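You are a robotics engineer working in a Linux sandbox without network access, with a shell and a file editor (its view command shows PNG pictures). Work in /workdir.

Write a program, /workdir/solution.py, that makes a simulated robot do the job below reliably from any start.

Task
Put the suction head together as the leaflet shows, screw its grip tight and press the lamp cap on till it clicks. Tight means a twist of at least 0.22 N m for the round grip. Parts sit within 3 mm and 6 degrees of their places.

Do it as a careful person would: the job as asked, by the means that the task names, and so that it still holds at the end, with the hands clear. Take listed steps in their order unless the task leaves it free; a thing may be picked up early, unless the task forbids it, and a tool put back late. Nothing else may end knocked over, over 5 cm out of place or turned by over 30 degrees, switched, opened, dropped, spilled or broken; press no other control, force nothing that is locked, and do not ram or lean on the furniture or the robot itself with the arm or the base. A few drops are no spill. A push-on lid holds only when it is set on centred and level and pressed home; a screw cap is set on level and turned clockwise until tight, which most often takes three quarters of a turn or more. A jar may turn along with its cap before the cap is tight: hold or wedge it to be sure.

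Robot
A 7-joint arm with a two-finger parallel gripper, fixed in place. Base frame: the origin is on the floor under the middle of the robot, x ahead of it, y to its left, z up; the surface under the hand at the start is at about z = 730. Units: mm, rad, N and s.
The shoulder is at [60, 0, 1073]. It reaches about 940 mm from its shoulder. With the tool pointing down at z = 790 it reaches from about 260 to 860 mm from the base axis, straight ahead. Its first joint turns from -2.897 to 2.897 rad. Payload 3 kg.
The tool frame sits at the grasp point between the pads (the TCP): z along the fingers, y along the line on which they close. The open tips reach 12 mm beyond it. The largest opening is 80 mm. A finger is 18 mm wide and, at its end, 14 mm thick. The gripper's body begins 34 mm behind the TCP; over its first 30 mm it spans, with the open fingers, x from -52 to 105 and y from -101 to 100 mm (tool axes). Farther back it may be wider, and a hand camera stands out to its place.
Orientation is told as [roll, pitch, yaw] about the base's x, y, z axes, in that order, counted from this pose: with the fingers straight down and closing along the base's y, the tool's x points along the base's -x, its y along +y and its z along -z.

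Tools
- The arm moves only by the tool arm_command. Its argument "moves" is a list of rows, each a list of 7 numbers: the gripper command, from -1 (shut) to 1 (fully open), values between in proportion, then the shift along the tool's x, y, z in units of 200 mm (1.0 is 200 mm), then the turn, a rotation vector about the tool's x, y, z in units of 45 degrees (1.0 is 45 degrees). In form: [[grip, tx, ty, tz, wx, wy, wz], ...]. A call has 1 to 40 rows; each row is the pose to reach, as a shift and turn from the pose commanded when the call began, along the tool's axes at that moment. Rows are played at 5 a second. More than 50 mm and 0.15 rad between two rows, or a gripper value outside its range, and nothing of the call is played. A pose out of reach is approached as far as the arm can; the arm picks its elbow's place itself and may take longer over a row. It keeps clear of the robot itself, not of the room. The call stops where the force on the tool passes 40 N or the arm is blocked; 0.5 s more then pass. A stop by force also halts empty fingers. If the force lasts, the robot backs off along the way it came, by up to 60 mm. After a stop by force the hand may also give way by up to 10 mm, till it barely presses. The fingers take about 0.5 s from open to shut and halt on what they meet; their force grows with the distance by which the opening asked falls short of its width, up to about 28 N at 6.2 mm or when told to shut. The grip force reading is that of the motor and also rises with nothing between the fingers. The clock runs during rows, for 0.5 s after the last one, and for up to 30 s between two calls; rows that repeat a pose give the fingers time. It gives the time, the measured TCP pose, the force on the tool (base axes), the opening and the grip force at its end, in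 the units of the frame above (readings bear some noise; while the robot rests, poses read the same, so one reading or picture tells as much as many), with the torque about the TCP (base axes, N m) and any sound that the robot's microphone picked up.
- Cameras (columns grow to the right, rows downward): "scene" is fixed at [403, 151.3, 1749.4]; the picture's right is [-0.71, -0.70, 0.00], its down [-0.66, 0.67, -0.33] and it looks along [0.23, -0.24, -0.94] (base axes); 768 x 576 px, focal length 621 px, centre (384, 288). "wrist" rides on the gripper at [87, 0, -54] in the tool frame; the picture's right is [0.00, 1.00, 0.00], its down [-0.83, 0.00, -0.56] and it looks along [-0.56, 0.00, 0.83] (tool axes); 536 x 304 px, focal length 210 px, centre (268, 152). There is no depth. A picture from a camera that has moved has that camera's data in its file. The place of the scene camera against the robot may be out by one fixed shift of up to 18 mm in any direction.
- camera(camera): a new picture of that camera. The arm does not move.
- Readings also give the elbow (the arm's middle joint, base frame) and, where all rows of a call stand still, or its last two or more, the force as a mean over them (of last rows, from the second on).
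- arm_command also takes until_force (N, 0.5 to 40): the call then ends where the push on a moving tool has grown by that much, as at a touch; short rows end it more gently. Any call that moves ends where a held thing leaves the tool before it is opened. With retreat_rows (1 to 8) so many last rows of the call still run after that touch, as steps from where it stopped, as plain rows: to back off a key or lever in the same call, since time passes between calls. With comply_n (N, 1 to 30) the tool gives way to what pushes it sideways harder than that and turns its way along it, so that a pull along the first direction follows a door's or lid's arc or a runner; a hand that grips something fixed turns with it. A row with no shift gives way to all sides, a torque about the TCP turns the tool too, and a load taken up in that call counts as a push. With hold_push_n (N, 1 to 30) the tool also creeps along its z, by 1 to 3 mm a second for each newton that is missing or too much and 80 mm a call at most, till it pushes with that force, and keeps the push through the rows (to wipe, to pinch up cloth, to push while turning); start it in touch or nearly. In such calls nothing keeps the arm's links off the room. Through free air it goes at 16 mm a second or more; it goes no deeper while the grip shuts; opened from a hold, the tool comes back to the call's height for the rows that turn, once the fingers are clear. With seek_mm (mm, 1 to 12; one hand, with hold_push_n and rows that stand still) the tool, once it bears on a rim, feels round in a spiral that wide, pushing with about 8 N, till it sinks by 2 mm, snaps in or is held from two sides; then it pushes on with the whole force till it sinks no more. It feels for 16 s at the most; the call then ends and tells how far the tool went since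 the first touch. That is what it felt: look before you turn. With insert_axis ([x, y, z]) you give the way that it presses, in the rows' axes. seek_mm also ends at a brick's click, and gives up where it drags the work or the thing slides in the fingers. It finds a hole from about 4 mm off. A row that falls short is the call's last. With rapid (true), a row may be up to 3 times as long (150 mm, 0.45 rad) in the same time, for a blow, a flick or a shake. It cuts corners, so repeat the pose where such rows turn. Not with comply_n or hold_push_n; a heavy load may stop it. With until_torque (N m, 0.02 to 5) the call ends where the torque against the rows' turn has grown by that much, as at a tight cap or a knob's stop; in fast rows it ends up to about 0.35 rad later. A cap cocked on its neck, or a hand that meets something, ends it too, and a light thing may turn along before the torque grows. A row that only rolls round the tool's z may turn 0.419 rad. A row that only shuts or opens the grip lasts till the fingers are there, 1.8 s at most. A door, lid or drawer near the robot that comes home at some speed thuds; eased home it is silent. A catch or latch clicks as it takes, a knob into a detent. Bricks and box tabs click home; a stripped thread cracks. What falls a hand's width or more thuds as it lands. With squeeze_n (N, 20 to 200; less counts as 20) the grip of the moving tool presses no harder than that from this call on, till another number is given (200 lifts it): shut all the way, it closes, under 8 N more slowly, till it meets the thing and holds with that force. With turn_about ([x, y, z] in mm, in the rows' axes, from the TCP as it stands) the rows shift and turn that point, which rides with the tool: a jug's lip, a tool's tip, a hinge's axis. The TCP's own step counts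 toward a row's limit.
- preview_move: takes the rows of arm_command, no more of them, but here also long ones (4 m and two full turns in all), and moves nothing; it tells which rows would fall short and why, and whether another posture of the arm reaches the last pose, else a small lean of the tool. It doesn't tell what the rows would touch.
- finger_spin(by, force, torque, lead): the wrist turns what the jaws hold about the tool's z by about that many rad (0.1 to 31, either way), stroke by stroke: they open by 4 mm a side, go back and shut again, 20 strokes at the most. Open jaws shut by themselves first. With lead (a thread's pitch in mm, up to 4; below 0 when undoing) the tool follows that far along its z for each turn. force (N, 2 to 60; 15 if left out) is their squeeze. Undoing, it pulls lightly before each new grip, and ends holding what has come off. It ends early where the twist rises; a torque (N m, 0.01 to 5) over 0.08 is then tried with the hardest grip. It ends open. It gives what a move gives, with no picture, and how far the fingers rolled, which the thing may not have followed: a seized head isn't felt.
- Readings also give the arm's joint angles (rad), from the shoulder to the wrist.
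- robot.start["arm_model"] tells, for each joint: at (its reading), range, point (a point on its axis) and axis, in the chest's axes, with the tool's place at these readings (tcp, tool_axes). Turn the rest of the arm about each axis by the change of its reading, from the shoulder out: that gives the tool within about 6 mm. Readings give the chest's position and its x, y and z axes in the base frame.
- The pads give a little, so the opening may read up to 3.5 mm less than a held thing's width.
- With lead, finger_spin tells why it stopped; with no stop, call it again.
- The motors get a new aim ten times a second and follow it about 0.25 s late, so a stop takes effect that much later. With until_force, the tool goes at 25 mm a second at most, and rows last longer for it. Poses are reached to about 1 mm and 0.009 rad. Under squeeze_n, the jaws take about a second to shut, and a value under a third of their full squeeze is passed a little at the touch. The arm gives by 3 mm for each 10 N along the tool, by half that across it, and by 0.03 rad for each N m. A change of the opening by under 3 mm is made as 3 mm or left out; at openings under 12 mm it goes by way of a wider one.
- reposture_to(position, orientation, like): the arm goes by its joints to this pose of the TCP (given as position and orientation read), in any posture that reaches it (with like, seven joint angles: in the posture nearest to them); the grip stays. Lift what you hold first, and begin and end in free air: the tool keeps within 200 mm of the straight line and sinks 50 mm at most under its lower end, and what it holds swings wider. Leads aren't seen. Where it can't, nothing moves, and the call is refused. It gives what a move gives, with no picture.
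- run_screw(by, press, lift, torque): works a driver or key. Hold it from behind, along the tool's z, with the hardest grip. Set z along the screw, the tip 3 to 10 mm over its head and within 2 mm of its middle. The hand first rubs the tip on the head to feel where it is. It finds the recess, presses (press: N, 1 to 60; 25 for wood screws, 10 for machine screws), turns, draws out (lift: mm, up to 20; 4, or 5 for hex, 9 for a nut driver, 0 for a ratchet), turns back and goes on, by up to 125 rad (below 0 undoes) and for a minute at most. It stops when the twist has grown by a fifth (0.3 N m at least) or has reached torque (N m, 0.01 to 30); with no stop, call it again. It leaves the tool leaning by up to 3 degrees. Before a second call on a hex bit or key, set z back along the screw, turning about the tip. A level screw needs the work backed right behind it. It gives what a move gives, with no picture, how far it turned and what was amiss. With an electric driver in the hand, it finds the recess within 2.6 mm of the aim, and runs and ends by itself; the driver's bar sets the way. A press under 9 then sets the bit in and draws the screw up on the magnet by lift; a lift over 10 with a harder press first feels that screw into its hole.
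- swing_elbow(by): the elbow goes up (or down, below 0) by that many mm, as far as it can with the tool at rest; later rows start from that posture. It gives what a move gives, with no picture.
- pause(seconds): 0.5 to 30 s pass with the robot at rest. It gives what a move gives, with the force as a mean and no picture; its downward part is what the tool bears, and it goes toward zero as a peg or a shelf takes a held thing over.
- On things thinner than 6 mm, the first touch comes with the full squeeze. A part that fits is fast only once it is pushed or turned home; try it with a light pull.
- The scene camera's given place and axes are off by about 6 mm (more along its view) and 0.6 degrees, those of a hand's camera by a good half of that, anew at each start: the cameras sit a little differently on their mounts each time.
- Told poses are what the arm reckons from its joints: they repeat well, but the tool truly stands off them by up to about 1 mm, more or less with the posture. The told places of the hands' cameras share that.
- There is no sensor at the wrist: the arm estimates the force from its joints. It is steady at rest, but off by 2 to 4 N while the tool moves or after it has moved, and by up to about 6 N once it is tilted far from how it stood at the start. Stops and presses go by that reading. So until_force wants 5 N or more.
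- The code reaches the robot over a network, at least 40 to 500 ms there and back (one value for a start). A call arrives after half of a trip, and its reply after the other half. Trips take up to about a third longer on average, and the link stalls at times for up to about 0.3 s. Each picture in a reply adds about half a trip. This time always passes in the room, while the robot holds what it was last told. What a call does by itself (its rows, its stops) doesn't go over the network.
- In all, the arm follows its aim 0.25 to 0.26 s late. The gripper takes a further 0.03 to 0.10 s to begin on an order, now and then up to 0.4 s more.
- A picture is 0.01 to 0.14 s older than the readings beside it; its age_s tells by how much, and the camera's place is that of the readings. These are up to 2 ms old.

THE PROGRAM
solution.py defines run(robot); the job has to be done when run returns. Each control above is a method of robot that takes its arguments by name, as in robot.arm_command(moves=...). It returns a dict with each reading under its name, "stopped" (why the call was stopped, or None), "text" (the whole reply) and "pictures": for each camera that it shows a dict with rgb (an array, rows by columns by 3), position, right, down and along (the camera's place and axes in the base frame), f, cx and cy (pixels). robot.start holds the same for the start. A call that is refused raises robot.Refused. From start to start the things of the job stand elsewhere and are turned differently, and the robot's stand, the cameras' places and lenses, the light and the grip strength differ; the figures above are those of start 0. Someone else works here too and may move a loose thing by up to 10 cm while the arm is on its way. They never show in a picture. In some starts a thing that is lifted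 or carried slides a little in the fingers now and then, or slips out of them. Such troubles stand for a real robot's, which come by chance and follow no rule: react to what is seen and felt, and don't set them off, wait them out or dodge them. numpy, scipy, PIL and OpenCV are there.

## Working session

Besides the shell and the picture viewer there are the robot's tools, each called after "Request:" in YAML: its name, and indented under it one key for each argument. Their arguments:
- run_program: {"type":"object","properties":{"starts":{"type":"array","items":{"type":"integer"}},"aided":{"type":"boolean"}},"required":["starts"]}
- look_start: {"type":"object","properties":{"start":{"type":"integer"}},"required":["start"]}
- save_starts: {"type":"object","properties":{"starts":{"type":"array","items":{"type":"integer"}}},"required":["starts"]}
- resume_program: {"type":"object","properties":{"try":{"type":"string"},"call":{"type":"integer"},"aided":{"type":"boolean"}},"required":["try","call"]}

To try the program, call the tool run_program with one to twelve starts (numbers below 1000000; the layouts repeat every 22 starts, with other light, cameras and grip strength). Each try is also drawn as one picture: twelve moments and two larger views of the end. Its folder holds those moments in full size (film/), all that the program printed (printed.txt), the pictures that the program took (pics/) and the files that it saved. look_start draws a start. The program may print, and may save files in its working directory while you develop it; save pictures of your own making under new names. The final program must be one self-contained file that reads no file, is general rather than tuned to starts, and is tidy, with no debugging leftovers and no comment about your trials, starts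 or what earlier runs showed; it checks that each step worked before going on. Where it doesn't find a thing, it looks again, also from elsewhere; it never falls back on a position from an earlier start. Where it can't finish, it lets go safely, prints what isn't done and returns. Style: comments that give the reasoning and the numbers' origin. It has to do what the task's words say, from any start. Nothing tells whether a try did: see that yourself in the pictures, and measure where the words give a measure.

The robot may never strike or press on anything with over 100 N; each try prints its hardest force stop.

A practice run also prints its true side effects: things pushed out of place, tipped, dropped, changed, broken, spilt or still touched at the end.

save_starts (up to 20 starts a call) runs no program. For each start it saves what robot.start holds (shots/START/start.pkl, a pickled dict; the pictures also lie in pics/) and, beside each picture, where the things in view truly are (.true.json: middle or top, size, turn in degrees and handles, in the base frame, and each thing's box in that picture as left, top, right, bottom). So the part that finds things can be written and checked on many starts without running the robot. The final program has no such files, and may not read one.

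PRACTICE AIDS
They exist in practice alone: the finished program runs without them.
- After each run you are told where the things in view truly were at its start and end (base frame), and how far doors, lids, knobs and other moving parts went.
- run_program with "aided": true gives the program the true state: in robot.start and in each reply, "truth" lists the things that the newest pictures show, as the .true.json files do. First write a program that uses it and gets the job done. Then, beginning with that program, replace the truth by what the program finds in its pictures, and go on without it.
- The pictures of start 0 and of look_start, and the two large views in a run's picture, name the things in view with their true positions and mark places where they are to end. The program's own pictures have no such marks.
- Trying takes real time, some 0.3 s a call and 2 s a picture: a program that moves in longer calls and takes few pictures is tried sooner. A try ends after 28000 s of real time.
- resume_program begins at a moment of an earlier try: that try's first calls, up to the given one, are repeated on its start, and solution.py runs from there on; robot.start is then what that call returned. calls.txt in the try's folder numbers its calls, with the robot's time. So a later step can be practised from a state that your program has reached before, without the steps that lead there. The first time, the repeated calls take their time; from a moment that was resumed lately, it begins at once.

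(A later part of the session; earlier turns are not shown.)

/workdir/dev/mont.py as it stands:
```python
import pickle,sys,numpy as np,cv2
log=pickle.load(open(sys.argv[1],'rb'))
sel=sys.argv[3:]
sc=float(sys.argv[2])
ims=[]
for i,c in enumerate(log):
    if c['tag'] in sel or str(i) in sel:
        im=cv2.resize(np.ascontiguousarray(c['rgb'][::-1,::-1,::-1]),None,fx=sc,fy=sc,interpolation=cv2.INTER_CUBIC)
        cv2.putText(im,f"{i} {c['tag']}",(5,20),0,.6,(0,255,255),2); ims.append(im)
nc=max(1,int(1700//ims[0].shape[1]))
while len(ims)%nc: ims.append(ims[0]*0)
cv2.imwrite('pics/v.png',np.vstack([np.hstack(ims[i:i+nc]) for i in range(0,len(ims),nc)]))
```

Request:
run_program:
  starts: [1,3,6,8,15,17,18,21,33,35,42]
  aided: true

```text
start 1: the program crashed; ended at 26 s after 20 calls; force stops 0; side effects: none; picture: runs/006_start1/film.png
truly, at the start (base frame, mm): dust cup middle [512.0, 264.0, 759.0], turned -64.0 degrees; filter cartridge middle [670.0, 331.0, 765.0], turned -10.0 degrees; motor mount middle [519.0, 127.0, 752.0], turned -29.0 degrees; fan motor middle [861.0, 249.0, 745.0], turned 89.0 degrees; impeller middle [597.0, 201.0, 744.0], turned -59.0 degrees; battery cell middle [414.0, -317.0, 763.0], turned -71.0 degrees; battery cell middle [548.0, -337.0, 770.0], turned -95.0 degrees; battery cell middle [527.0, -26.0, 770.0], turned 164.0 degrees; battery cell middle [625.0, -336.0, 770.0], turned 162.0 degrees; battery cell middle [526.0, -466.0, 763.0], turned 98.0 degrees; contact bar middle [531.0, -238.0, 744.0], turned -164.0 degrees; end panel middle [752.0, 270.0, 780.0], turned -90.0 degrees; end panel middle [752.0, 210.0, 780.0], turned -90.0 degrees; head cover middle [765.0, -20.0, 775.0], turned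 -90.0 degrees; round grip middle [759.0, -179.0, 764.0], turned 18.0 degrees; lamp cap middle [582.0, -320.0, 744.0], turned 140.0 degrees
truly, at the end (base frame, mm): dust cup middle [512.0, 264.0, 759.0], turned -64.0 degrees; filter cartridge middle [670.0, 331.0, 765.0], turned -10.0 degrees; fan motor middle [861.0, 249.0, 745.0], turned 89.0 degrees; impeller middle [597.0, 201.0, 744.0], turned -59.0 degrees; battery cell middle [414.0, -317.0, 763.0], turned -71.0 degrees; battery cell middle [548.0, -337.0, 770.0], turned -95.0 degrees; battery cell middle [527.0, -26.0, 770.0], turned 164.0 degrees; battery cell middle [625.0, -336.0, 770.0], turned 162.0 degrees; battery cell middle [526.0, -466.0, 763.0], turned 98.0 degrees; contact bar middle [531.0, -238.0, 744.0], turned -164.0 degrees; end panel middle [752.0, 270.0, 780.0], turned -90.0 degrees; end panel middle [752.0, 210.0, 780.0], turned -90.0 degrees; head cover middle [765.0, -20.0, 775.0], turned -90.0 degrees; round grip middle [759.0, -179.0, 764.0], turned 18.0 degrees; lamp cap middle [582.0, -320.0, 744.0], turned 140.0 degrees; suction head chassis middle [640.0, 0.0, 793.0], turned -90.0 degrees
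[662. -18.] -90.00000000000003 828.0 316.0
Traceback (most recent call last):
  File "solution.py", line 226, in run
    odd=[t for t in truth.values() if t['tilt']]
                                      ~^^^^^^^^
KeyError: 'tilt'

start 3: the program ran to its end; ended at 63 s after 35 calls; force stops 0; side effects: none; picture: runs/006_start3/film.png
truly, at the start (base frame, mm): dust cup middle [521.0, 239.0, 759.0], turned 149.0 degrees; filter cartridge middle [769.0, 388.0, 765.0], turned -13.0 degrees; motor mount middle [610.0, 446.0, 752.0], turned 176.0 degrees; fan motor middle [683.0, 394.0, 766.0], turned 151.0 degrees; impeller middle [581.0, 358.0, 744.0], turned 12.0 degrees; battery cell middle [467.0, -77.0, 739.0], turned -85.0 degrees; battery cell middle [543.0, -142.0, 770.0], turned 105.0 degrees; battery cell middle [531.0, -247.0, 770.0], turned 100.0 degrees; battery cell middle [586.0, -262.0, 770.0], turned -180.0 degrees; battery cell middle [616.0, -393.0, 763.0], turned -156.0 degrees; contact bar middle [545.0, -185.0, 744.0], turned 175.0 degrees; end panel middle [752.0, 320.0, 780.0], turned -90.0 degrees; end panel middle [752.0, 260.0, 780.0], turned -90.0 degrees; head cover middle [768.0, 102.0, 775.0], turned -99.0 degrees; round grip middle [765.0, -198.0, 764.0], turned 43.0 degrees; lamp cap middle [626.0, -125.0, 744.0], turned -2.0 degrees
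truly, at the end (base frame, mm): dust cup middle [521.0, 239.0, 759.0], turned 149.0 degrees; filter cartridge middle [769.0, 388.0, 765.0], turned -13.0 degrees; motor mount middle [610.0, 446.0, 752.0], turned 176.0 degrees; fan motor middle [683.0, 394.0, 766.0], turned 151.0 degrees; impeller middle [581.0, 358.0, 744.0], turned 12.0 degrees; battery cell middle [467.0, -77.0, 739.0], turned -85.0 degrees; battery cell middle [543.0, -142.0, 770.0], turned 105.0 degrees; battery cell middle [531.0, -247.0, 770.0], turned 100.0 degrees; battery cell middle [586.0, -262.0, 770.0], turned -180.0 degrees; battery cell middle [616.0, -393.0, 763.0], turned -156.0 degrees; contact bar middle [545.0, -185.0, 744.0], turned 175.0 degrees; end panel middle [752.0, 320.0, 780.0], turned -90.0 degrees; end panel middle [752.0, 260.0, 780.0], turned -90.0 degrees; head cover middle [768.0, 102.0, 775.0], turned -99.0 degrees; round grip middle [765.0, -198.0, 764.0], turned 43.0 degrees; lamp cap middle [626.0, -125.0, 744.0], turned -2.0 degrees
 last pose from here)', 'would fall short': 'row 2 (row 2: the arm is stretched; short by 357.0 mm and 0.0 rad; no clear posture reaches the last pose from here)', 'truth': [{'name': 'dust cup', 'centre': [521.0, 239.0, 759.0], 'size': [42.0, 42.0, 42.0], 'yaw': 149.0, 'tilt': 0, 'foot_top_z': [738.0, 780.0]}, {'name': 'filter cartridge', 'centre': [769.0, 388.0, 765.0], 'size': [35.0, 35.0, 55.0], 'yaw': -13.0, 'tilt': 0, 'foot_top_z': [738.0, 793.0]}, {'name': 'motor mount', 'centre': [610.0, 446.0, 752.0], 'size': [38.0, 38.0, 28.0], 'yaw': 176.0, 'tilt': 0, 'foot_top_z': [738.0, 766.0]}, {'name': 'fan motor', 'centre': [683.0, 394.0, 766.0], 'size': [30.0, 30.0, 56.0], 'yaw': 151.0, 'tilt': 0, 'foot_top_z': [738.0, 794.0]}, {'name':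 'impeller', 'centre': [581.0, 358.0, 744.0], 'size': [40.0, 40.0, 13.0], 'yaw': 12.0, 'tilt': 0, 'foot_top_z': [738.0, 751.0]}, {'name': 'battery cell', 'centre': [467.0, -77.0, 739.0], 'size': [18.0, 18.0, 65.0], 'yaw': -85.0, 'tilt': 90, 'foot_top_z': [726.0, 751.0]}, {'name': 'battery cell', 'centre': [543.0, -142.0, 770.0], 'size': [18.0, 18.0, 65.0], 'yaw': 105.0, 'tilt': 0, 'foot_top_z': [738.0, 803.0]}, {'name': 'battery cell', 'centre': [531.0, -247.0, 770.0], 'size': [18.0, 18.0, 65.0], 'yaw': 100.0, 'tilt': 0, 'foot_top_z': [738.0, 803.0]}, {'name': 'battery cell', 'centre': [586.0, -262.0, 770.0], 'size': [18.0, 18.0, 65.0], 'yaw': -180.0, 'tilt': 0, 'foot_top_z': [738.0, 803.0]}, {'name': 'battery cell', 'centre': [616.0, -393.0, 763.0], 'size': [18.0, 18.0, 65.0], 'yaw': -156.0, 'tilt': 0, 'foot_top_z': [730.0, 795.0]}, {'name': 'contact bar', 'centre': [545.0, -185.0, 744.0], 'size': [112.0, 27.0, 13.0], 'yaw': 175.0, 'tilt': 0, 'foot_top_z': [738.0, 751.0]}, {'name': 'end panel', 'centre': [752.0, 320.0, 780.0], 'size': [8.0, 58.0, 85.0], 'yaw': -90.0, 'tilt': 0, 'foot_top_z': [738.0, 823.0]}, {'name': 'end panel', 'centre': [752.0, 260.0, 780.0], 'size': [8.0, 58.0, 85.0], 'yaw': -90.0, 'tilt': 0, 'foot_top_z': [738.0, 823.0]}, {'name': 'head cover', 'centre': [768.0, 102.0, 775.0], 'size': [225.0, 58.0, 75.0], 'yaw': -99.0, 'tilt': 0, 'foot_top_z': [738.0, 813.0]}, {'name': 'round grip', 'centre': [765.0, -198.0, 764.0], 'size': [42.0, 42.0, 52.0], 'yaw': 43.0, 'tilt': 0, 'foot_top_z': [738.0, 790.0]}, {'name': 'lamp cap', 'centre': [626.0, -125.0, 744.0], 'size': [16.0, 16.0, 13.0], 'yaw': -2.0, 'tilt': 0, 'foot_top_z': [738.0, 751.0]}], 'pictures': {}}
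real 74.2934398651123 sim 62.7 16 1798101049.7749827

start 6: the program ran to its end; ended at 84 s after 39 calls; force stops 0; side effects: none; picture: runs/006_start6/film.png
truly, at the start (base frame, mm): dust cup middle [506.0, 20.0, 759.0], turned -171.0 degrees; filter cartridge middle [739.0, 306.0, 765.0], turned -85.0 degrees; motor mount middle [488.0, 156.0, 749.0], turned 43.0 degrees; fan motor middle [647.0, 162.0, 766.0], turned -125.0 degrees; impeller middle [516.0, 253.0, 744.0], turned -166.0 degrees; battery cell middle [589.0, -329.0, 770.0], turned -117.0 degrees; battery cell middle [516.0, -405.0, 770.0], turned -36.0 degrees; battery cell middle [528.0, -58.0, 770.0], turned 72.0 degrees; battery cell middle [458.0, -300.0, 739.0], turned 89.0 degrees; battery cell middle [660.0, -432.0, 770.0], turned -90.0 degrees; contact bar middle [518.0, -243.0, 744.0], turned -54.0 degrees; end panel middle [752.0, 220.0, 780.0], turned -90.0 degrees; end panel middle [752.0, 160.0, 780.0], turned -90.0 degrees; head cover middle [765.0, -70.0, 775.0], turned -90.0 degrees; round grip middle [744.0, -248.0, 764.0], turned -45.0 degrees; lamp cap middle [597.0, -234.0, 744.0], turned 92.0 degrees
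truly, at the end (base frame, mm): dust cup middle [506.0, 20.0, 759.0], turned -171.0 degrees; filter cartridge middle [739.0, 306.0, 765.0], turned -85.0 degrees; motor mount middle [488.0, 156.0, 749.0], turned 43.0 degrees; fan motor middle [647.0, 162.0, 766.0], turned -125.0 degrees; impeller middle [516.0, 253.0, 744.0], turned -166.0 degrees; battery cell middle [589.0, -329.0, 770.0], turned -117.0 degrees; battery cell middle [516.0, -405.0, 770.0], turned -36.0 degrees; battery cell middle [528.0, -58.0, 770.0], turned 72.0 degrees; battery cell middle [458.0, -300.0, 739.0], turned 89.0 degrees; battery cell middle [660.0, -432.0, 770.0], turned -90.0 degrees; contact bar middle [518.0, -243.0, 744.0], turned -54.0 degrees; end panel middle [752.0, 220.0, 780.0], turned -90.0 degrees; end panel middle [752.0, 160.0, 780.0], turned -90.0 degrees; head cover middle [765.0, -70.0, 775.0], turned -90.0 degrees; round grip middle [744.0, -248.0, 764.0], turned -45.0 degrees; lamp cap middle [597.0, -234.0, 744.0], turned 92.0 degrees
last pose from here)', 'would fall short': 'row 2 (row 2: the arm is stretched; short by 223.0 mm and 0.0 rad; no clear posture reaches the last pose from here)', 'truth': [{'name': 'dust cup', 'centre': [506.0, 20.0, 759.0], 'size': [42.0, 42.0, 42.0], 'yaw': -171.0, 'tilt': 0, 'foot_top_z': [738.0, 780.0]}, {'name': 'filter cartridge', 'centre': [739.0, 306.0, 765.0], 'size': [35.0, 35.0, 55.0], 'yaw': -85.0, 'tilt': 0, 'foot_top_z': [738.0, 793.0]}, {'name': 'motor mount', 'centre': [488.0, 156.0, 749.0], 'size': [38.0, 38.0, 28.0], 'yaw': 43.0, 'tilt': 19, 'foot_top_z': [727.0, 771.0]}, {'name': 'fan motor', 'centre': [647.0, 162.0, 766.0], 'size': [30.0, 30.0, 56.0], 'yaw': -125.0, 'tilt': 0, 'foot_top_z': [738.0, 794.0]}, {'name':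 'impeller', 'centre': [516.0, 253.0, 744.0], 'size': [40.0, 40.0, 13.0], 'yaw': -166.0, 'tilt': 0, 'foot_top_z': [738.0, 751.0]}, {'name': 'battery cell', 'centre': [589.0, -329.0, 770.0], 'size': [18.0, 18.0, 65.0], 'yaw': -117.0, 'tilt': 0, 'foot_top_z': [738.0, 803.0]}, {'name': 'battery cell', 'centre': [516.0, -405.0, 770.0], 'size': [18.0, 18.0, 65.0], 'yaw': -36.0, 'tilt': 0, 'foot_top_z': [738.0, 803.0]}, {'name': 'battery cell', 'centre': [528.0, -58.0, 770.0], 'size': [18.0, 18.0, 65.0], 'yaw': 72.0, 'tilt': 0, 'foot_top_z': [738.0, 803.0]}, {'name': 'battery cell', 'centre': [458.0, -300.0, 739.0], 'size': [18.0, 18.0, 65.0], 'yaw': 89.0, 'tilt': 90, 'foot_top_z': [726.0, 752.0]}, {'name': 'battery cell', 'centre': [660.0, -432.0, 770.0], 'size': [18.0, 18.0, 65.0], 'yaw': -90.0, 'tilt': 0, 'foot_top_z': [738.0, 803.0]}, {'name': 'contact bar', 'centre': [518.0, -243.0, 744.0], 'size': [112.0, 27.0, 13.0], 'yaw': -54.0, 'tilt': 0, 'foot_top_z': [738.0, 751.0]}, {'name': 'end panel', 'centre': [752.0, 220.0, 780.0], 'size': [8.0, 58.0, 85.0], 'yaw': -90.0, 'tilt': 0, 'foot_top_z': [738.0, 823.0]}, {'name': 'end panel', 'centre': [752.0, 160.0, 780.0], 'size': [8.0, 58.0, 85.0], 'yaw': -90.0, 'tilt': 0, 'foot_top_z': [738.0, 823.0]}, {'name': 'head cover', 'centre': [765.0, -70.0, 775.0], 'size': [225.0, 58.0, 75.0], 'yaw': -90.0, 'tilt': 0, 'foot_top_z': [738.0, 813.0]}, {'name': 'round grip', 'centre': [744.0, -248.0, 764.0], 'size': [42.0, 42.0, 52.0], 'yaw': -45.0, 'tilt': 0, 'foot_top_z': [738.0, 790.0]}, {'name': 'lamp cap', 'centre': [597.0, -234.0, 744.0], 'size': [16.0, 16.0, 13.0], 'yaw': 92.0, 'tilt': 0, 'foot_top_z': [738.0, 751.0]}], 'pictures': {}}
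real 88.21832323074341 sim 82.5 18 1798101100.138243

start 8: the program crashed; ended at 26 s after 20 calls; force stops 0; side effects: none; picture: runs/006_start8/film.png
truly, at the start (base frame, mm): dust cup middle [587.0, 223.0, 759.0], turned 39.0 degrees; filter cartridge middle [731.0, 354.0, 765.0], turned -95.0 degrees; motor mount middle [563.0, 365.0, 752.0], turned 114.0 degrees; fan motor middle [783.0, 336.0, 766.0], turned 40.0 degrees; impeller middle [493.0, 242.0, 742.0], turned 1.0 degrees; battery cell middle [551.0, -354.0, 770.0], turned 149.0 degrees; battery cell middle [512.0, -211.0, 770.0], turned 125.0 degrees; battery cell middle [557.0, -276.0, 770.0], turned 175.0 degrees; battery cell middle [597.0, -271.0, 770.0], turned 46.0 degrees; battery cell middle [588.0, -479.0, 763.0], turned 107.0 degrees; contact bar middle [507.0, 4.0, 744.0], turned 73.0 degrees; end panel middle [752.0, 270.0, 780.0], turned -90.0 degrees; end panel middle [752.0, 210.0, 780.0], turned -90.0 degrees; head cover middle [765.0, -20.0, 775.0], turned -90.0 degrees; round grip middle [794.0, -229.0, 764.0], turned -88.0 degrees; lamp cap middle [520.0, -293.0, 744.0], turned 90.0 degrees
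truly, at the end (base frame, mm): dust cup middle [587.0, 223.0, 759.0], turned 39.0 degrees; filter cartridge middle [731.0, 354.0, 765.0], turned -95.0 degrees; motor mount middle [563.0, 365.0, 752.0], turned 114.0 degrees; fan motor middle [783.0, 336.0, 766.0], turned 40.0 degrees; impeller middle [493.0, 242.0, 742.0], turned 1.0 degrees; battery cell middle [551.0, -354.0, 770.0], turned 149.0 degrees; battery cell middle [512.0, -211.0, 770.0], turned 125.0 degrees; battery cell middle [557.0, -276.0, 770.0], turned 175.0 degrees; battery cell middle [597.0, -271.0, 770.0], turned 46.0 degrees; battery cell middle [588.0, -479.0, 763.0], turned 107.0 degrees; end panel middle [752.0, 270.0, 780.0], turned -90.0 degrees; end panel middle [752.0, 210.0, 780.0], turned -90.0 degrees; head cover middle [765.0, -20.0, 775.0], turned -90.0 degrees; round grip middle [794.0, -229.0, 764.0], turned -88.0 degrees; lamp cap middle [520.0, -293.0, 744.0], turned 90.0 degrees; suction head chassis middle [640.0, 0.0, 793.0], turned -90.0 degrees
[658.  -4.] -90.00000000000003 824.0 308.0
Traceback (most recent call last):
  File "solution.py", line 226, in run
    odd=[t for t in truth.values() if t['tilt']]
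                                      ~^^^^^^^^
KeyError: 'tilt'

start 15: the program ran to its end; ended at 70 s after 43 calls; force stops 0; side effects: none; picture: runs/006_start15/film.png
truly, at the start (base frame, mm): dust cup middle [486.0, 67.0, 756.0], turned 105.0 degrees; filter cartridge middle [757.0, 338.0, 765.0], turned 83.0 degrees; motor mount middle [549.0, 311.0, 752.0], turned -101.0 degrees; fan motor middle [628.0, 283.0, 766.0], turned -48.0 degrees; impeller middle [493.0, 231.0, 743.0], turned 44.0 degrees; battery cell middle [578.0, -336.0, 770.0], turned -96.0 degrees; battery cell middle [510.0, -364.0, 770.0], turned 144.0 degrees; battery cell middle [467.0, -215.0, 739.0], turned -89.0 degrees; battery cell middle [550.0, -208.0, 770.0], turned 6.0 degrees; battery cell middle [636.0, -382.0, 770.0], turned -39.0 degrees; contact bar middle [595.0, -240.0, 744.0], turned -90.0 degrees; end panel middle [752.0, 270.0, 780.0], turned -90.0 degrees; end panel middle [752.0, 210.0, 780.0], turned -90.0 degrees; head cover middle [765.0, -20.0, 775.0], turned -90.0 degrees; round grip middle [724.0, -228.0, 764.0], turned 51.0 degrees; lamp cap middle [556.0, -260.0, 744.0], turned -64.0 degrees
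truly, at the end (base frame, mm): dust cup middle [486.0, 67.0, 756.0], turned 105.0 degrees; filter cartridge middle [757.0, 338.0, 765.0], turned 83.0 degrees; motor mount middle [549.0, 311.0, 752.0], turned -101.0 degrees; fan motor middle [628.0, 283.0, 766.0], turned -48.0 degrees; impeller middle [493.0, 231.0, 743.0], turned 44.0 degrees; battery cell middle [578.0, -336.0, 770.0], turned -96.0 degrees; battery cell middle [510.0, -364.0, 770.0], turned 144.0 degrees; battery cell middle [467.0, -215.0, 739.0], turned -89.0 degrees; battery cell middle [550.0, -208.0, 770.0], turned 6.0 degrees; battery cell middle [636.0, -382.0, 770.0], turned -39.0 degrees; contact bar middle [595.0, -240.0, 744.0], turned -90.0 degrees; end panel middle [752.0, 270.0, 780.0], turned -90.0 degrees; end panel middle [752.0, 210.0, 780.0], turned -90.0 degrees; head cover middle [765.0, -20.0, 775.0], turned -90.0 degrees; round grip middle [724.0, -228.0, 764.0], turned 51.0 degrees; lamp cap middle [556.0, -260.0, 744.0], turned -64.0 degrees
 last pose from here)', 'would fall short': 'row 2 (row 2: the arm is stretched; short by 292.0 mm and 0.0 rad; no clear posture reaches the last pose from here)', 'truth': [{'name': 'dust cup', 'centre': [486.0, 67.0, 756.0], 'size': [42.0, 42.0, 42.0], 'yaw': 105.0, 'tilt': 17, 'foot_top_z': [728.0, 783.0]}, {'name': 'filter cartridge', 'centre': [757.0, 338.0, 765.0], 'size': [35.0, 35.0, 55.0], 'yaw': 83.0, 'tilt': 0, 'foot_top_z': [738.0, 793.0]}, {'name': 'motor mount', 'centre': [549.0, 311.0, 752.0], 'size': [38.0, 38.0, 28.0], 'yaw': -101.0, 'tilt': 0, 'foot_top_z': [738.0, 766.0]}, {'name': 'fan motor', 'centre': [628.0, 283.0, 766.0], 'size': [30.0, 30.0, 56.0], 'yaw': -48.0, 'tilt': 0, 'foot_top_z': [738.0, 794.0]}, {'name':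 'impeller', 'centre': [493.0, 231.0, 743.0], 'size': [40.0, 40.0, 13.0], 'yaw': 44.0, 'tilt': 19, 'foot_top_z': [727.0, 758.0]}, {'name': 'battery cell', 'centre': [578.0, -336.0, 770.0], 'size': [18.0, 18.0, 65.0], 'yaw': -96.0, 'tilt': 0, 'foot_top_z': [738.0, 803.0]}, {'name': 'battery cell', 'centre': [510.0, -364.0, 770.0], 'size': [18.0, 18.0, 65.0], 'yaw': 144.0, 'tilt': 0, 'foot_top_z': [738.0, 803.0]}, {'name': 'battery cell', 'centre': [467.0, -215.0, 739.0], 'size': [18.0, 18.0, 65.0], 'yaw': -89.0, 'tilt': 90, 'foot_top_z': [726.0, 751.0]}, {'name': 'battery cell', 'centre': [550.0, -208.0, 770.0], 'size': [18.0, 18.0, 65.0], 'yaw': 6.0, 'tilt': 0, 'foot_top_z': [738.0, 803.0]}, {'name': 'battery cell', 'centre': [636.0, -382.0, 770.0], 'size': [18.0, 18.0, 65.0], 'yaw': -39.0, 'tilt': 0, 'foot_top_z': [738.0, 803.0]}, {'name': 'contact bar', 'centre': [595.0, -240.0, 744.0], 'size': [112.0, 27.0, 13.0], 'yaw': -90.0, 'tilt': 0, 'foot_top_z': [738.0, 751.0]}, {'name': 'end panel', 'centre': [752.0, 270.0, 780.0], 'size': [8.0, 58.0, 85.0], 'yaw': -90.0, 'tilt': 0, 'foot_top_z': [738.0, 823.0]}, {'name': 'end panel', 'centre': [752.0, 210.0, 780.0], 'size': [8.0, 58.0, 85.0], 'yaw': -90.0, 'tilt': 0, 'foot_top_z': [738.0, 823.0]}, {'name': 'head cover', 'centre': [765.0, -20.0, 775.0], 'size': [225.0, 58.0, 75.0], 'yaw': -90.0, 'tilt': 0, 'foot_top_z': [738.0, 813.0]}, {'name': 'round grip', 'centre': [724.0, -228.0, 764.0], 'size': [42.0, 42.0, 52.0], 'yaw': 51.0, 'tilt': 0, 'foot_top_z': [738.0, 790.0]}, {'name': 'lamp cap', 'centre': [556.0, -260.0, 744.0], 'size': [16.0, 16.0, 13.0], 'yaw': -64.0, 'tilt': 0, 'foot_top_z': [738.0, 751.0]}], 'pictures': {}}
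real 77.43228793144226 sim 69.6 20 1798101123.9143329

start 17: the program crashed; ended at 35 s after 20 calls; force stops 0; side effects: none; picture: runs/006_start17/film.png
truly, at the start (base frame, mm): dust cup middle [210.0, 548.0, 756.0], turned 172.0 degrees; filter cartridge middle [426.0, 800.0, 765.0], turned -5.0 degrees; motor mount middle [209.0, 689.0, 752.0], turned -52.0 degrees; fan motor middle [345.0, 660.0, 766.0], turned -144.0 degrees; impeller middle [338.0, 481.0, 744.0], turned 93.0 degrees; battery cell middle [637.0, 183.0, 770.0], turned 161.0 degrees; battery cell middle [579.0, 214.0, 770.0], turned 128.0 degrees; battery cell middle [667.0, 112.0, 770.0], turned -124.0 degrees; battery cell middle [716.0, 179.0, 770.0], turned 149.0 degrees; battery cell middle [816.0, 69.0, 763.0], turned 97.0 degrees; contact bar middle [661.0, 251.0, 744.0], turned -45.0 degrees; end panel middle [412.0, 723.0, 780.0], turned -45.0 degrees; end panel middle [454.0, 680.0, 780.0], turned -45.0 degrees; head cover middle [626.0, 527.0, 775.0], turned -45.0 degrees; round grip middle [817.0, 397.0, 764.0], turned -127.0 degrees; lamp cap middle [507.0, 312.0, 744.0], turned 80.0 degrees
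truly, at the end (base frame, mm): dust cup middle [210.0, 548.0, 756.0], turned 172.0 degrees; filter cartridge middle [426.0, 800.0, 765.0], turned -5.0 degrees; motor mount middle [209.0, 689.0, 752.0], turned -52.0 degrees; fan motor middle [345.0, 660.0, 766.0], turned -144.0 degrees; impeller middle [338.0, 481.0, 744.0], turned 93.0 degrees; battery cell middle [667.0, 112.0, 770.0], turned -124.0 degrees; battery cell middle [716.0, 179.0, 770.0], turned 149.0 degrees; battery cell middle [816.0, 69.0, 763.0], turned 97.0 degrees; contact bar middle [661.0, 251.0, 744.0], turned -45.0 degrees; end panel middle [412.0, 723.0, 780.0], turned -45.0 degrees; end panel middle [454.0, 680.0, 780.0], turned -45.0 degrees; head cover middle [626.0, 527.0, 775.0], turned -45.0 degrees; round grip middle [817.0, 397.0, 764.0], turned -127.0 degrees; lamp cap middle [507.0, 312.0, 744.0], turned 80.0 degrees; suction head chassis middle [523.0, 453.0, 793.0], turned -45.0 degrees; suction head kit board middle [537.0, 467.0, 742.0], turned -45.0 degrees
[549.06964111 464.43139648] -44.534191131591825 838.6583251953125 321.2802734375
survey the arm fell short t: 17.9
position: [751.3, 315.5, 949.9]
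orientation: [-0.058, 0.194, 0.496]
force: [-1.0, 0.0, 0.7]
ft_torque: [-0.06, -0.14, 0.01]
grip_width: 79.9
grasp_force: 0.1
joint angles: [0.501, 1.171, -0.185, 0.492, 0.096, 1.674, -0.089]
elbow: [350.1, 142.0, 1121.0]
out of reach, approached as far as the
survey the arm fell short t: 30.4
position: [318.7, 700.2, 966.2]
orientation: [0.004, 0.264, 0.794]
force: [-0.7, -0.6, -0.2]
ft_torque: [0.04, -0.23, 0.02]
grip_width: 79.9
grasp_force: 0.2
joint angles: [1.145, 1.145, 0.141, 0.492, -0.017, 1.747, 0.424]
elbow: [181.9, 298.0, 1129.1]
out of reach, approached as far as the 
Traceback (most recent call last):
  File "solution.py", line 226, in run
    odd=[t for t in truth.values() if t['tilt']]
                                      ~^^^^^^^^
KeyError: 'tilt'

start 18: the program ran to its end; ended at 60 s after 35 calls; force stops 0; side effects: none; picture: runs/006_start18/film.png
truly, at the start (base frame, mm): dust cup middle [589.0, 176.0, 759.0], turned -116.0 degrees; filter cartridge middle [741.0, 436.0, 765.0], turned -149.0 degrees; motor mount middle [589.0, 481.0, 752.0], turned -50.0 degrees; fan motor middle [849.0, 410.0, 766.0], turned 157.0 degrees; impeller middle [575.0, 245.0, 744.0], turned 45.0 degrees; battery cell middle [640.0, -229.0, 770.0], turned -17.0 degrees; battery cell middle [606.0, -187.0, 770.0], turned -144.0 degrees; battery cell middle [510.0, -101.0, 739.0], turned -90.0 degrees; battery cell middle [581.0, -242.0, 770.0], turned 133.0 degrees; battery cell middle [675.0, -276.0, 770.0], turned 67.0 degrees; contact bar middle [645.0, -140.0, 744.0], turned -90.0 degrees; end panel middle [802.0, 370.0, 780.0], turned -90.0 degrees; end panel middle [802.0, 310.0, 780.0], turned -90.0 degrees; head cover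 middle [819.0, 136.0, 775.0], turned 82.0 degrees; round grip middle [849.0, -48.0, 764.0], turned -138.0 degrees; lamp cap middle [560.0, -35.0, 744.0], turned 56.0 degrees
truly, at the end (base frame, mm): dust cup middle [589.0, 176.0, 759.0], turned -116.0 degrees; filter cartridge middle [741.0, 436.0, 765.0], turned -149.0 degrees; motor mount middle [589.0, 481.0, 752.0], turned -50.0 degrees; fan motor middle [849.0, 410.0, 766.0], turned 157.0 degrees; impeller middle [575.0, 245.0, 744.0], turned 45.0 degrees; battery cell middle [640.0, -229.0, 770.0], turned -17.0 degrees; battery cell middle [606.0, -187.0, 770.0], turned -144.0 degrees; battery cell middle [510.0, -101.0, 739.0], turned -90.0 degrees; battery cell middle [581.0, -242.0, 770.0], turned 133.0 degrees; battery cell middle [675.0, -276.0, 770.0], turned 67.0 degrees; contact bar middle [645.0, -140.0, 744.0], turned -90.0 degrees; end panel middle [802.0, 370.0, 780.0], turned -90.0 degrees; end panel middle [802.0, 310.0, 780.0], turned -90.0 degrees; head cover middle [819.0, 136.0, 775.0], turned 82.0 degrees; round grip middle [849.0, -48.0, 764.0], turned -138.0 degrees; lamp cap middle [560.0, -35.0, 744.0], turned 56.0 degrees
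last pose from here)', 'would fall short': 'row 2 (row 2: the arm is stretched; short by 288.0 mm and 0.0 rad; no clear posture reaches the last pose from here)', 'truth': [{'name': 'dust cup', 'centre': [589.0, 176.0, 759.0], 'size': [42.0, 42.0, 42.0], 'yaw': -116.0, 'tilt': 0, 'foot_top_z': [738.0, 780.0]}, {'name': 'filter cartridge', 'centre': [741.0, 436.0, 765.0], 'size': [35.0, 35.0, 55.0], 'yaw': -149.0, 'tilt': 0, 'foot_top_z': [738.0, 793.0]}, {'name': 'motor mount', 'centre': [589.0, 481.0, 752.0], 'size': [38.0, 38.0, 28.0], 'yaw': -50.0, 'tilt': 0, 'foot_top_z': [738.0, 766.0]}, {'name': 'fan motor', 'centre': [849.0, 410.0, 766.0], 'size': [30.0, 30.0, 56.0], 'yaw': 157.0, 'tilt': 0, 'foot_top_z': [738.0, 794.0]}, {'name': 'impeller', 'centre': [575.0, 245.0, 744.0], 'size': [40.0, 40.0, 13.0], 'yaw': 45.0, 'tilt': 0, 'foot_top_z': [738.0, 751.0]}, {'name': 'battery cell', 'centre': [640.0, -229.0, 770.0], 'size': [18.0, 18.0, 65.0], 'yaw': -17.0, 'tilt': 0, 'foot_top_z': [738.0, 803.0]}, {'name': 'battery cell', 'centre': [606.0, -187.0, 770.0], 'size': [18.0, 18.0, 65.0], 'yaw': -144.0, 'tilt': 0, 'foot_top_z': [738.0, 803.0]}, {'name': 'battery cell', 'centre': [510.0, -101.0, 739.0], 'size': [18.0, 18.0, 65.0], 'yaw': -90.0, 'tilt': 90, 'foot_top_z': [728.0, 749.0]}, {'name': 'battery cell', 'centre': [581.0, -242.0, 770.0], 'size': [18.0, 18.0, 65.0], 'yaw': 133.0, 'tilt': 0, 'foot_top_z': [738.0, 803.0]}, {'name': 'battery cell', 'centre': [675.0, -276.0, 770.0], 'size': [18.0, 18.0, 65.0], 'yaw': 67.0, 'tilt': 0, 'foot_top_z': [738.0, 803.0]}, {'name': 'contact bar', 'centre': [645.0, -140.0, 744.0], 'size': [112.0, 27.0, 13.0], 'yaw': -90.0, 'tilt': 0, 'foot_top_z': [738.0, 751.0]}, {'name': 'end panel', 'centre': [802.0, 370.0, 780.0], 'size': [8.0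, 58.0, 85.0], 'yaw': -90.0, 'tilt': 0, 'foot_top_z': [738.0, 823.0]}, {'name': 'end panel', 'centre': [802.0, 310.0, 780.0], 'size': [8.0, 58.0, 85.0], 'yaw': -90.0, 'tilt': 0, 'foot_top_z': [738.0, 823.0]}, {'name': 'head cover', 'centre': [819.0, 136.0, 775.0], 'size': [225.0, 58.0, 75.0], 'yaw': 82.0, 'tilt': 0, 'foot_top_z': [738.0, 813.0]}, {'name': 'round grip', 'centre': [849.0, -48.0, 764.0], 'size': [42.0, 42.0, 52.0], 'yaw': -138.0, 'tilt': 0, 'foot_top_z': [738.0, 790.0]}, {'name': 'lamp cap', 'centre': [560.0, -35.0, 744.0], 'size': [16.0, 16.0, 13.0], 'yaw': 56.0, 'tilt': 0, 'foot_top_z': [738.0, 751.0]}], 'pictures': {}}
real 66.15058875083923 sim 59.3 16 1798101076.3507922

start 21: the program crashed; ended at 26 s after 20 calls; force stops 0; side effects: none; picture: runs/006_start21/film.png
truly, at the start (base frame, mm): dust cup middle [614.0, 288.0, 759.0], turned -134.0 degrees; filter cartridge middle [755.0, 314.0, 765.0], turned -132.0 degrees; motor mount middle [583.0, 354.0, 752.0], turned -93.0 degrees; fan motor middle [698.0, 355.0, 766.0], turned -72.0 degrees; impeller middle [520.0, 330.0, 744.0], turned -129.0 degrees; battery cell middle [528.0, -347.0, 770.0], turned -149.0 degrees; battery cell middle [553.0, -65.0, 770.0], turned -42.0 degrees; battery cell middle [459.0, 0.0, 739.0], turned -88.0 degrees; battery cell middle [588.0, -276.0, 770.0], turned 128.0 degrees; battery cell middle [666.0, -489.0, 763.0], turned 95.0 degrees; contact bar middle [526.0, -190.0, 744.0], turned 112.0 degrees; end panel middle [752.0, 270.0, 780.0], turned -90.0 degrees; end panel middle [752.0, 210.0, 780.0], turned -90.0 degrees; head cover middle [765.0, -20.0, 775.0], turned -90.0 degrees; round grip middle [745.0, -220.0, 764.0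], turned -90.0 degrees; lamp cap middle [481.0, -269.0, 738.0], turned -94.0 degrees
truly, at the end (base frame, mm): dust cup middle [614.0, 288.0, 759.0], turned -134.0 degrees; filter cartridge middle [755.0, 314.0, 765.0], turned -132.0 degrees; motor mount middle [583.0, 354.0, 752.0], turned -93.0 degrees; fan motor middle [698.0, 355.0, 766.0], turned -72.0 degrees; impeller middle [520.0, 330.0, 744.0], turned -129.0 degrees; battery cell middle [553.0, -65.0, 770.0], turned -42.0 degrees; battery cell middle [459.0, 0.0, 739.0], turned -88.0 degrees; battery cell middle [588.0, -276.0, 770.0], turned 128.0 degrees; battery cell middle [666.0, -489.0, 763.0], turned 95.0 degrees; contact bar middle [526.0, -190.0, 744.0], turned 112.0 degrees; end panel middle [752.0, 270.0, 780.0], turned -90.0 degrees; end panel middle [752.0, 210.0, 780.0], turned -90.0 degrees; head cover middle [765.0, -20.0, 775.0], turned -90.0 degrees; round grip middle [745.0, -220.0, 764.0], turned -90.0 degrees; suction head chassis middle [640.0, 0.0, 793.0], turned -90.0 degrees; suction head kit board middle [660.0, 0.0, 742.0], turned -90.0 degrees
[634.  12.] -90.00000000000003 816.0 308.0
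Traceback (most recent call last):
  File "solution.py", line 226, in run
    odd=[t for t in truth.values() if t['tilt']]
                                      ~^^^^^^^^
KeyError: 'tilt'

start 33: the program crashed; ended at 28 s after 20 calls; force stops 0; side effects: none; picture: runs/006_start33/film.png
truly, at the start (base frame, mm): dust cup middle [537.0, 238.0, 759.0], turned 133.0 degrees; filter cartridge middle [769.0, 397.0, 765.0], turned -133.0 degrees; motor mount middle [513.0, 359.0, 752.0], turned -127.0 degrees; fan motor middle [870.0, 330.0, 745.0], turned 96.0 degrees; impeller middle [590.0, 356.0, 744.0], turned 32.0 degrees; battery cell middle [600.0, -211.0, 770.0], turned 160.0 degrees; battery cell middle [531.0, -15.0, 770.0], turned -85.0 degrees; battery cell middle [569.0, -246.0, 770.0], turned -73.0 degrees; battery cell middle [501.0, -252.0, 770.0], turned -163.0 degrees; battery cell middle [669.0, -433.0, 763.0], turned -117.0 degrees; contact bar middle [543.0, -151.0, 744.0], turned -156.0 degrees; end panel middle [752.0, 320.0, 780.0], turned -90.0 degrees; end panel middle [752.0, 260.0, 780.0], turned -90.0 degrees; head cover middle [765.0, 30.0, 775.0], turned -90.0 degrees; round grip middle [710.0, -141.0, 764.0], turned -152.0 degrees; lamp cap middle [618.0, -247.0, 744.0], turned -68.0 degrees
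truly, at the end (base frame, mm): dust cup middle [537.0, 238.0, 759.0], turned 133.0 degrees; filter cartridge middle [769.0, 397.0, 765.0], turned -133.0 degrees; motor mount middle [513.0, 359.0, 752.0], turned -127.0 degrees; fan motor middle [870.0, 330.0, 745.0], turned 96.0 degrees; impeller middle [590.0, 356.0, 744.0], turned 32.0 degrees; battery cell middle [600.0, -211.0, 770.0], turned 160.0 degrees; battery cell middle [531.0, -15.0, 770.0], turned -85.0 degrees; battery cell middle [569.0, -246.0, 770.0], turned -73.0 degrees; battery cell middle [501.0, -252.0, 770.0], turned -163.0 degrees; battery cell middle [669.0, -433.0, 763.0], turned -117.0 degrees; contact bar middle [543.0, -151.0, 744.0], turned -156.0 degrees; end panel middle [752.0, 320.0, 780.0], turned -90.0 degrees; end panel middle [752.0, 260.0, 780.0], turned -90.0 degrees; head cover middle [765.0, 30.0, 775.0], turned -90.0 degrees; round grip middle [710.0, -141.0, 764.0], turned -152.0 degrees; lamp cap middle [618.0, -247.0, 744.0], turned -68.0 degrees
[656.  46.] -90.00000000000003 828.0 312.0
Traceback (most recent call last):
  File "solution.py", line 226, in run
    odd=[t for t in truth.values() if t['tilt']]
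                                      ~^^^^^^^^
KeyError: 'tilt'

start 35: the program crashed; ended at 33 s after 20 calls; force stops 0; side effects: none; picture: runs/006_start35/film.png
truly, at the start (base frame, mm): dust cup middle [519.0, 182.0, 759.0], turned -164.0 degrees; filter cartridge middle [704.0, 434.0, 765.0], turned 145.0 degrees; motor mount middle [529.0, 284.0, 752.0], turned -116.0 degrees; fan motor middle [788.0, 431.0, 766.0], turned -87.0 degrees; impeller middle [603.0, 408.0, 744.0], turned 6.0 degrees; battery cell middle [543.0, 8.0, 770.0], turned 92.0 degrees; battery cell middle [549.0, -79.0, 770.0], turned 177.0 degrees; battery cell middle [491.0, -54.0, 763.0], turned 35.0 degrees; battery cell middle [543.0, 52.0, 770.0], turned -50.0 degrees; battery cell middle [660.0, -282.0, 770.0], turned -90.0 degrees; contact bar middle [569.0, -145.0, 744.0], turned 169.0 degrees; end panel middle [752.0, 370.0, 780.0], turned -90.0 degrees; end panel middle [752.0, 310.0, 780.0], turned -90.0 degrees; head cover middle [770.0, 165.0, 775.0], turned 73.0 degrees; round grip middle [769.0, -113.0, 764.0], turned -168.0 degrees; lamp cap middle [635.0, -219.0, 744.0], turned 147.0 degrees
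truly, at the end (base frame, mm): dust cup middle [519.0, 182.0, 759.0], turned -164.0 degrees; filter cartridge middle [704.0, 434.0, 765.0], turned 145.0 degrees; motor mount middle [529.0, 284.0, 752.0], turned -116.0 degrees; fan motor middle [788.0, 431.0, 766.0], turned -87.0 degrees; impeller middle [603.0, 408.0, 744.0], turned 6.0 degrees; battery cell middle [549.0, -79.0, 770.0], turned 177.0 degrees; battery cell middle [660.0, -282.0, 770.0], turned -90.0 degrees; contact bar middle [569.0, -145.0, 744.0], turned 169.0 degrees; end panel middle [752.0, 370.0, 780.0], turned -90.0 degrees; end panel middle [752.0, 310.0, 780.0], turned -90.0 degrees; head cover middle [770.0, 165.0, 775.0], turned 73.0 degrees; round grip middle [769.0, -113.0, 764.0], turned -168.0 degrees; lamp cap middle [635.0, -219.0, 744.0], turned 147.0 degrees; suction head chassis middle [640.0, 100.0, 793.0], turned -90.0 degrees; suction head kit board middle [660.0, 100.0, 742.0], turned -90.0 degrees; suction head leaflet middle [943.0, 30.0, 863.0], turned -90.0 degrees
[654. 112.] -90.00000000000003 832.0 316.0
survey the arm fell short t: 28.8
position: [669.4, 441.4, 965.1]
orientation: [-0.002, 0.264, -0.002]
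force: [0.9, 0.9, 0.3]
ft_torque: [-0.04, 0.0, 0.03]
grip_width: 79.9
grasp_force: 0.1
joint angles: [0.522, 1.175, 0.234, 0.454, -0.061, 1.737, 0.635]
elbow: [330.0, 177.2, 1121.1]
out of reach, approached as far as the ar
Traceback (most recent call last):
  File "solution.py", line 226, in run
    odd=[t for t in truth.values() if t['tilt']]
                                      ~^^^^^^^^
KeyError: 'tilt'

start 42: the program ran to its end; ended at 52 s after 37 calls; force stops 0; side effects: none; picture: runs/006_start42/film.png
truly, at the start (base frame, mm): dust cup middle [596.0, 236.0, 759.0], turned 112.0 degrees; filter cartridge middle [737.0, 366.0, 765.0], turned 144.0 degrees; motor mount middle [567.0, 383.0, 752.0], turned 153.0 degrees; fan motor middle [865.0, 371.0, 745.0], turned -93.0 degrees; impeller middle [494.0, 184.0, 743.0], turned -126.0 degrees; battery cell middle [503.0, -144.0, 770.0], turned 166.0 degrees; battery cell middle [542.0, -101.0, 770.0], turned 25.0 degrees; battery cell middle [535.0, -243.0, 770.0], turned -125.0 degrees; battery cell middle [536.0, -19.0, 770.0], turned -110.0 degrees; battery cell middle [626.0, -351.0, 770.0], turned 136.0 degrees; contact bar middle [594.0, -237.0, 744.0], turned -89.0 degrees; end panel middle [752.0, 320.0, 780.0], turned -90.0 degrees; end panel middle [752.0, 260.0, 780.0], turned -90.0 degrees; head cover middle [765.0, 30.0, 775.0], turned -90.0 degrees; round grip middle [696.0, -195.0, 764.0], turned -120.0 degrees; lamp cap middle [524.0, 15.0, 744.0], turned 11.0 degrees
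truly, at the end (base frame, mm): dust cup middle [596.0, 236.0, 759.0], turned 112.0 degrees; filter cartridge middle [737.0, 366.0, 765.0], turned 144.0 degrees; motor mount middle [567.0, 383.0, 752.0], turned 153.0 degrees; fan motor middle [865.0, 371.0, 745.0], turned -93.0 degrees; impeller middle [494.0, 184.0, 743.0], turned -126.0 degrees; battery cell middle [503.0, -144.0, 770.0], turned 166.0 degrees; battery cell middle [542.0, -101.0, 770.0], turned 25.0 degrees; battery cell middle [535.0, -243.0, 770.0], turned -125.0 degrees; battery cell middle [536.0, -19.0, 770.0], turned -110.0 degrees; battery cell middle [626.0, -351.0, 770.0], turned 136.0 degrees; contact bar middle [594.0, -237.0, 744.0], turned -89.0 degrees; end panel middle [752.0, 320.0, 780.0], turned -90.0 degrees; end panel middle [752.0, 260.0, 780.0], turned -90.0 degrees; head cover middle [765.0, 30.0, 775.0], turned -90.0 degrees; round grip middle [696.0, -195.0, 764.0], turned -120.0 degrees; lamp cap middle [524.0, 15.0, 744.0], turned 11.0 degrees
ast pose from here)', 'would fall short': 'row 2 (row 2: the arm is stretched; short by 360.0 mm and 0.0 rad; no clear posture reaches the last pose from here)', 'truth': [{'name': 'dust cup', 'centre': [596.0, 236.0, 759.0], 'size': [42.0, 42.0, 42.0], 'yaw': 112.0, 'tilt': 0, 'foot_top_z': [738.0, 780.0]}, {'name': 'filter cartridge', 'centre': [737.0, 366.0, 765.0], 'size': [35.0, 35.0, 55.0], 'yaw': 144.0, 'tilt': 0, 'foot_top_z': [738.0, 793.0]}, {'name': 'motor mount', 'centre': [567.0, 383.0, 752.0], 'size': [38.0, 38.0, 28.0], 'yaw': 153.0, 'tilt': 0, 'foot_top_z': [738.0, 766.0]}, {'name': 'fan motor', 'centre': [865.0, 371.0, 745.0], 'size': [30.0, 30.0, 56.0], 'yaw': -93.0, 'tilt': 90, 'foot_top_z': [727.0, 763.0]}, {'name':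 'impeller', 'centre': [494.0, 184.0, 743.0], 'size': [40.0, 40.0, 13.0], 'yaw': -126.0, 'tilt': 20, 'foot_top_z': [727.0, 758.0]}, {'name': 'battery cell', 'centre': [503.0, -144.0, 770.0], 'size': [18.0, 18.0, 65.0], 'yaw': 166.0, 'tilt': 0, 'foot_top_z': [738.0, 803.0]}, {'name': 'battery cell', 'centre': [542.0, -101.0, 770.0], 'size': [18.0, 18.0, 65.0], 'yaw': 25.0, 'tilt': 0, 'foot_top_z': [738.0, 803.0]}, {'name': 'battery cell', 'centre': [535.0, -243.0, 770.0], 'size': [18.0, 18.0, 65.0], 'yaw': -125.0, 'tilt': 0, 'foot_top_z': [738.0, 803.0]}, {'name': 'battery cell', 'centre': [536.0, -19.0, 770.0], 'size': [18.0, 18.0, 65.0], 'yaw': -110.0, 'tilt': 0, 'foot_top_z': [738.0, 803.0]}, {'name': 'battery cell', 'centre': [626.0, -351.0, 770.0], 'size': [18.0, 18.0, 65.0], 'yaw': 136.0, 'tilt': 0, 'foot_top_z': [738.0, 803.0]}, {'name': 'contact bar', 'centre': [594.0, -237.0, 744.0], 'size': [112.0, 27.0, 13.0], 'yaw': -89.0, 'tilt': 0, 'foot_top_z': [738.0, 751.0]}, {'name': 'end panel', 'centre': [752.0, 320.0, 780.0], 'size': [8.0, 58.0, 85.0], 'yaw': -90.0, 'tilt': 0, 'foot_top_z': [738.0, 823.0]}, {'name': 'end panel', 'centre': [752.0, 260.0, 780.0], 'size': [8.0, 58.0, 85.0], 'yaw': -90.0, 'tilt': 0, 'foot_top_z': [738.0, 823.0]}, {'name': 'head cover', 'centre': [765.0, 30.0, 775.0], 'size': [225.0, 58.0, 75.0], 'yaw': -90.0, 'tilt': 0, 'foot_top_z': [738.0, 813.0]}, {'name': 'round grip', 'centre': [696.0, -195.0, 764.0], 'size': [42.0, 42.0, 52.0], 'yaw': -120.0, 'tilt': 0, 'foot_top_z': [738.0, 790.0]}, {'name': 'lamp cap', 'centre': [524.0, 15.0, 744.0], 'size': [16.0, 16.0, 13.0], 'yaw': 11.0, 'tilt': 0, 'foot_top_z': [738.0, 751.0]}], 'pictures': {}}
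real 62.30624318122864 sim 52.2 18 1798101074.5260718
```

```bash
cd /workdir; ls runs; tail -n 2 runs/*start21/printed.txt | cut -c1-1500
```

```text
002_start1
004_start0
005_start0
006_start1
006_start15
006_start17
006_start18
006_start21
006_start3
006_start33
006_start35
006_start42
006_start6
006_start8
                                      ~^^^^^^^^
KeyError: 'tilt'
```

```bash
cd /workdir; python3 - <<'E'
import pickle,cv2,numpy as np
ims=[]
for s in (3,6,15,18,42):
    log=pickle.load(open(f'runs/006_start{s}/log.pkl','rb'))
    for c in log[10:-4]:
        ims.append(cv2.resize(c['rgb'][::-1,::-1,::-1][92:212,198:338],None,fx=2,fy=2,interpolation=cv2.INTER_CUBIC))
while len(ims)%6: ims.append(ims[0]*0)
cv2.imwrite('pics/v2.png',np.vstack([np.hstack(ims[i:i+6]) for i in range(0,len(ims),6)]))
E
python3 dev/mont.py runs/006_start42/log.pkl 1 over cal survey; ls runs/006_start1/pics | head -8; cat runs/006_start1/pics/004_wrist.json
```

```text
000_scene.json
000_scene.png
000_wrist.json
000_wrist.png
002_wrist.json
002_wrist.png
004_wrist.json
004_wrist.png
{"position": [628.5, -15.9, 984.9], "right": [0.0028, 1.0, -0.0039], "down": [0.9975, -0.0025, 0.0713], "along": [0.0713, -0.0041, -0.9974], "f": 210.2, "cx": 268.0, "cy": 152.0, "age_s": 0.026}
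```

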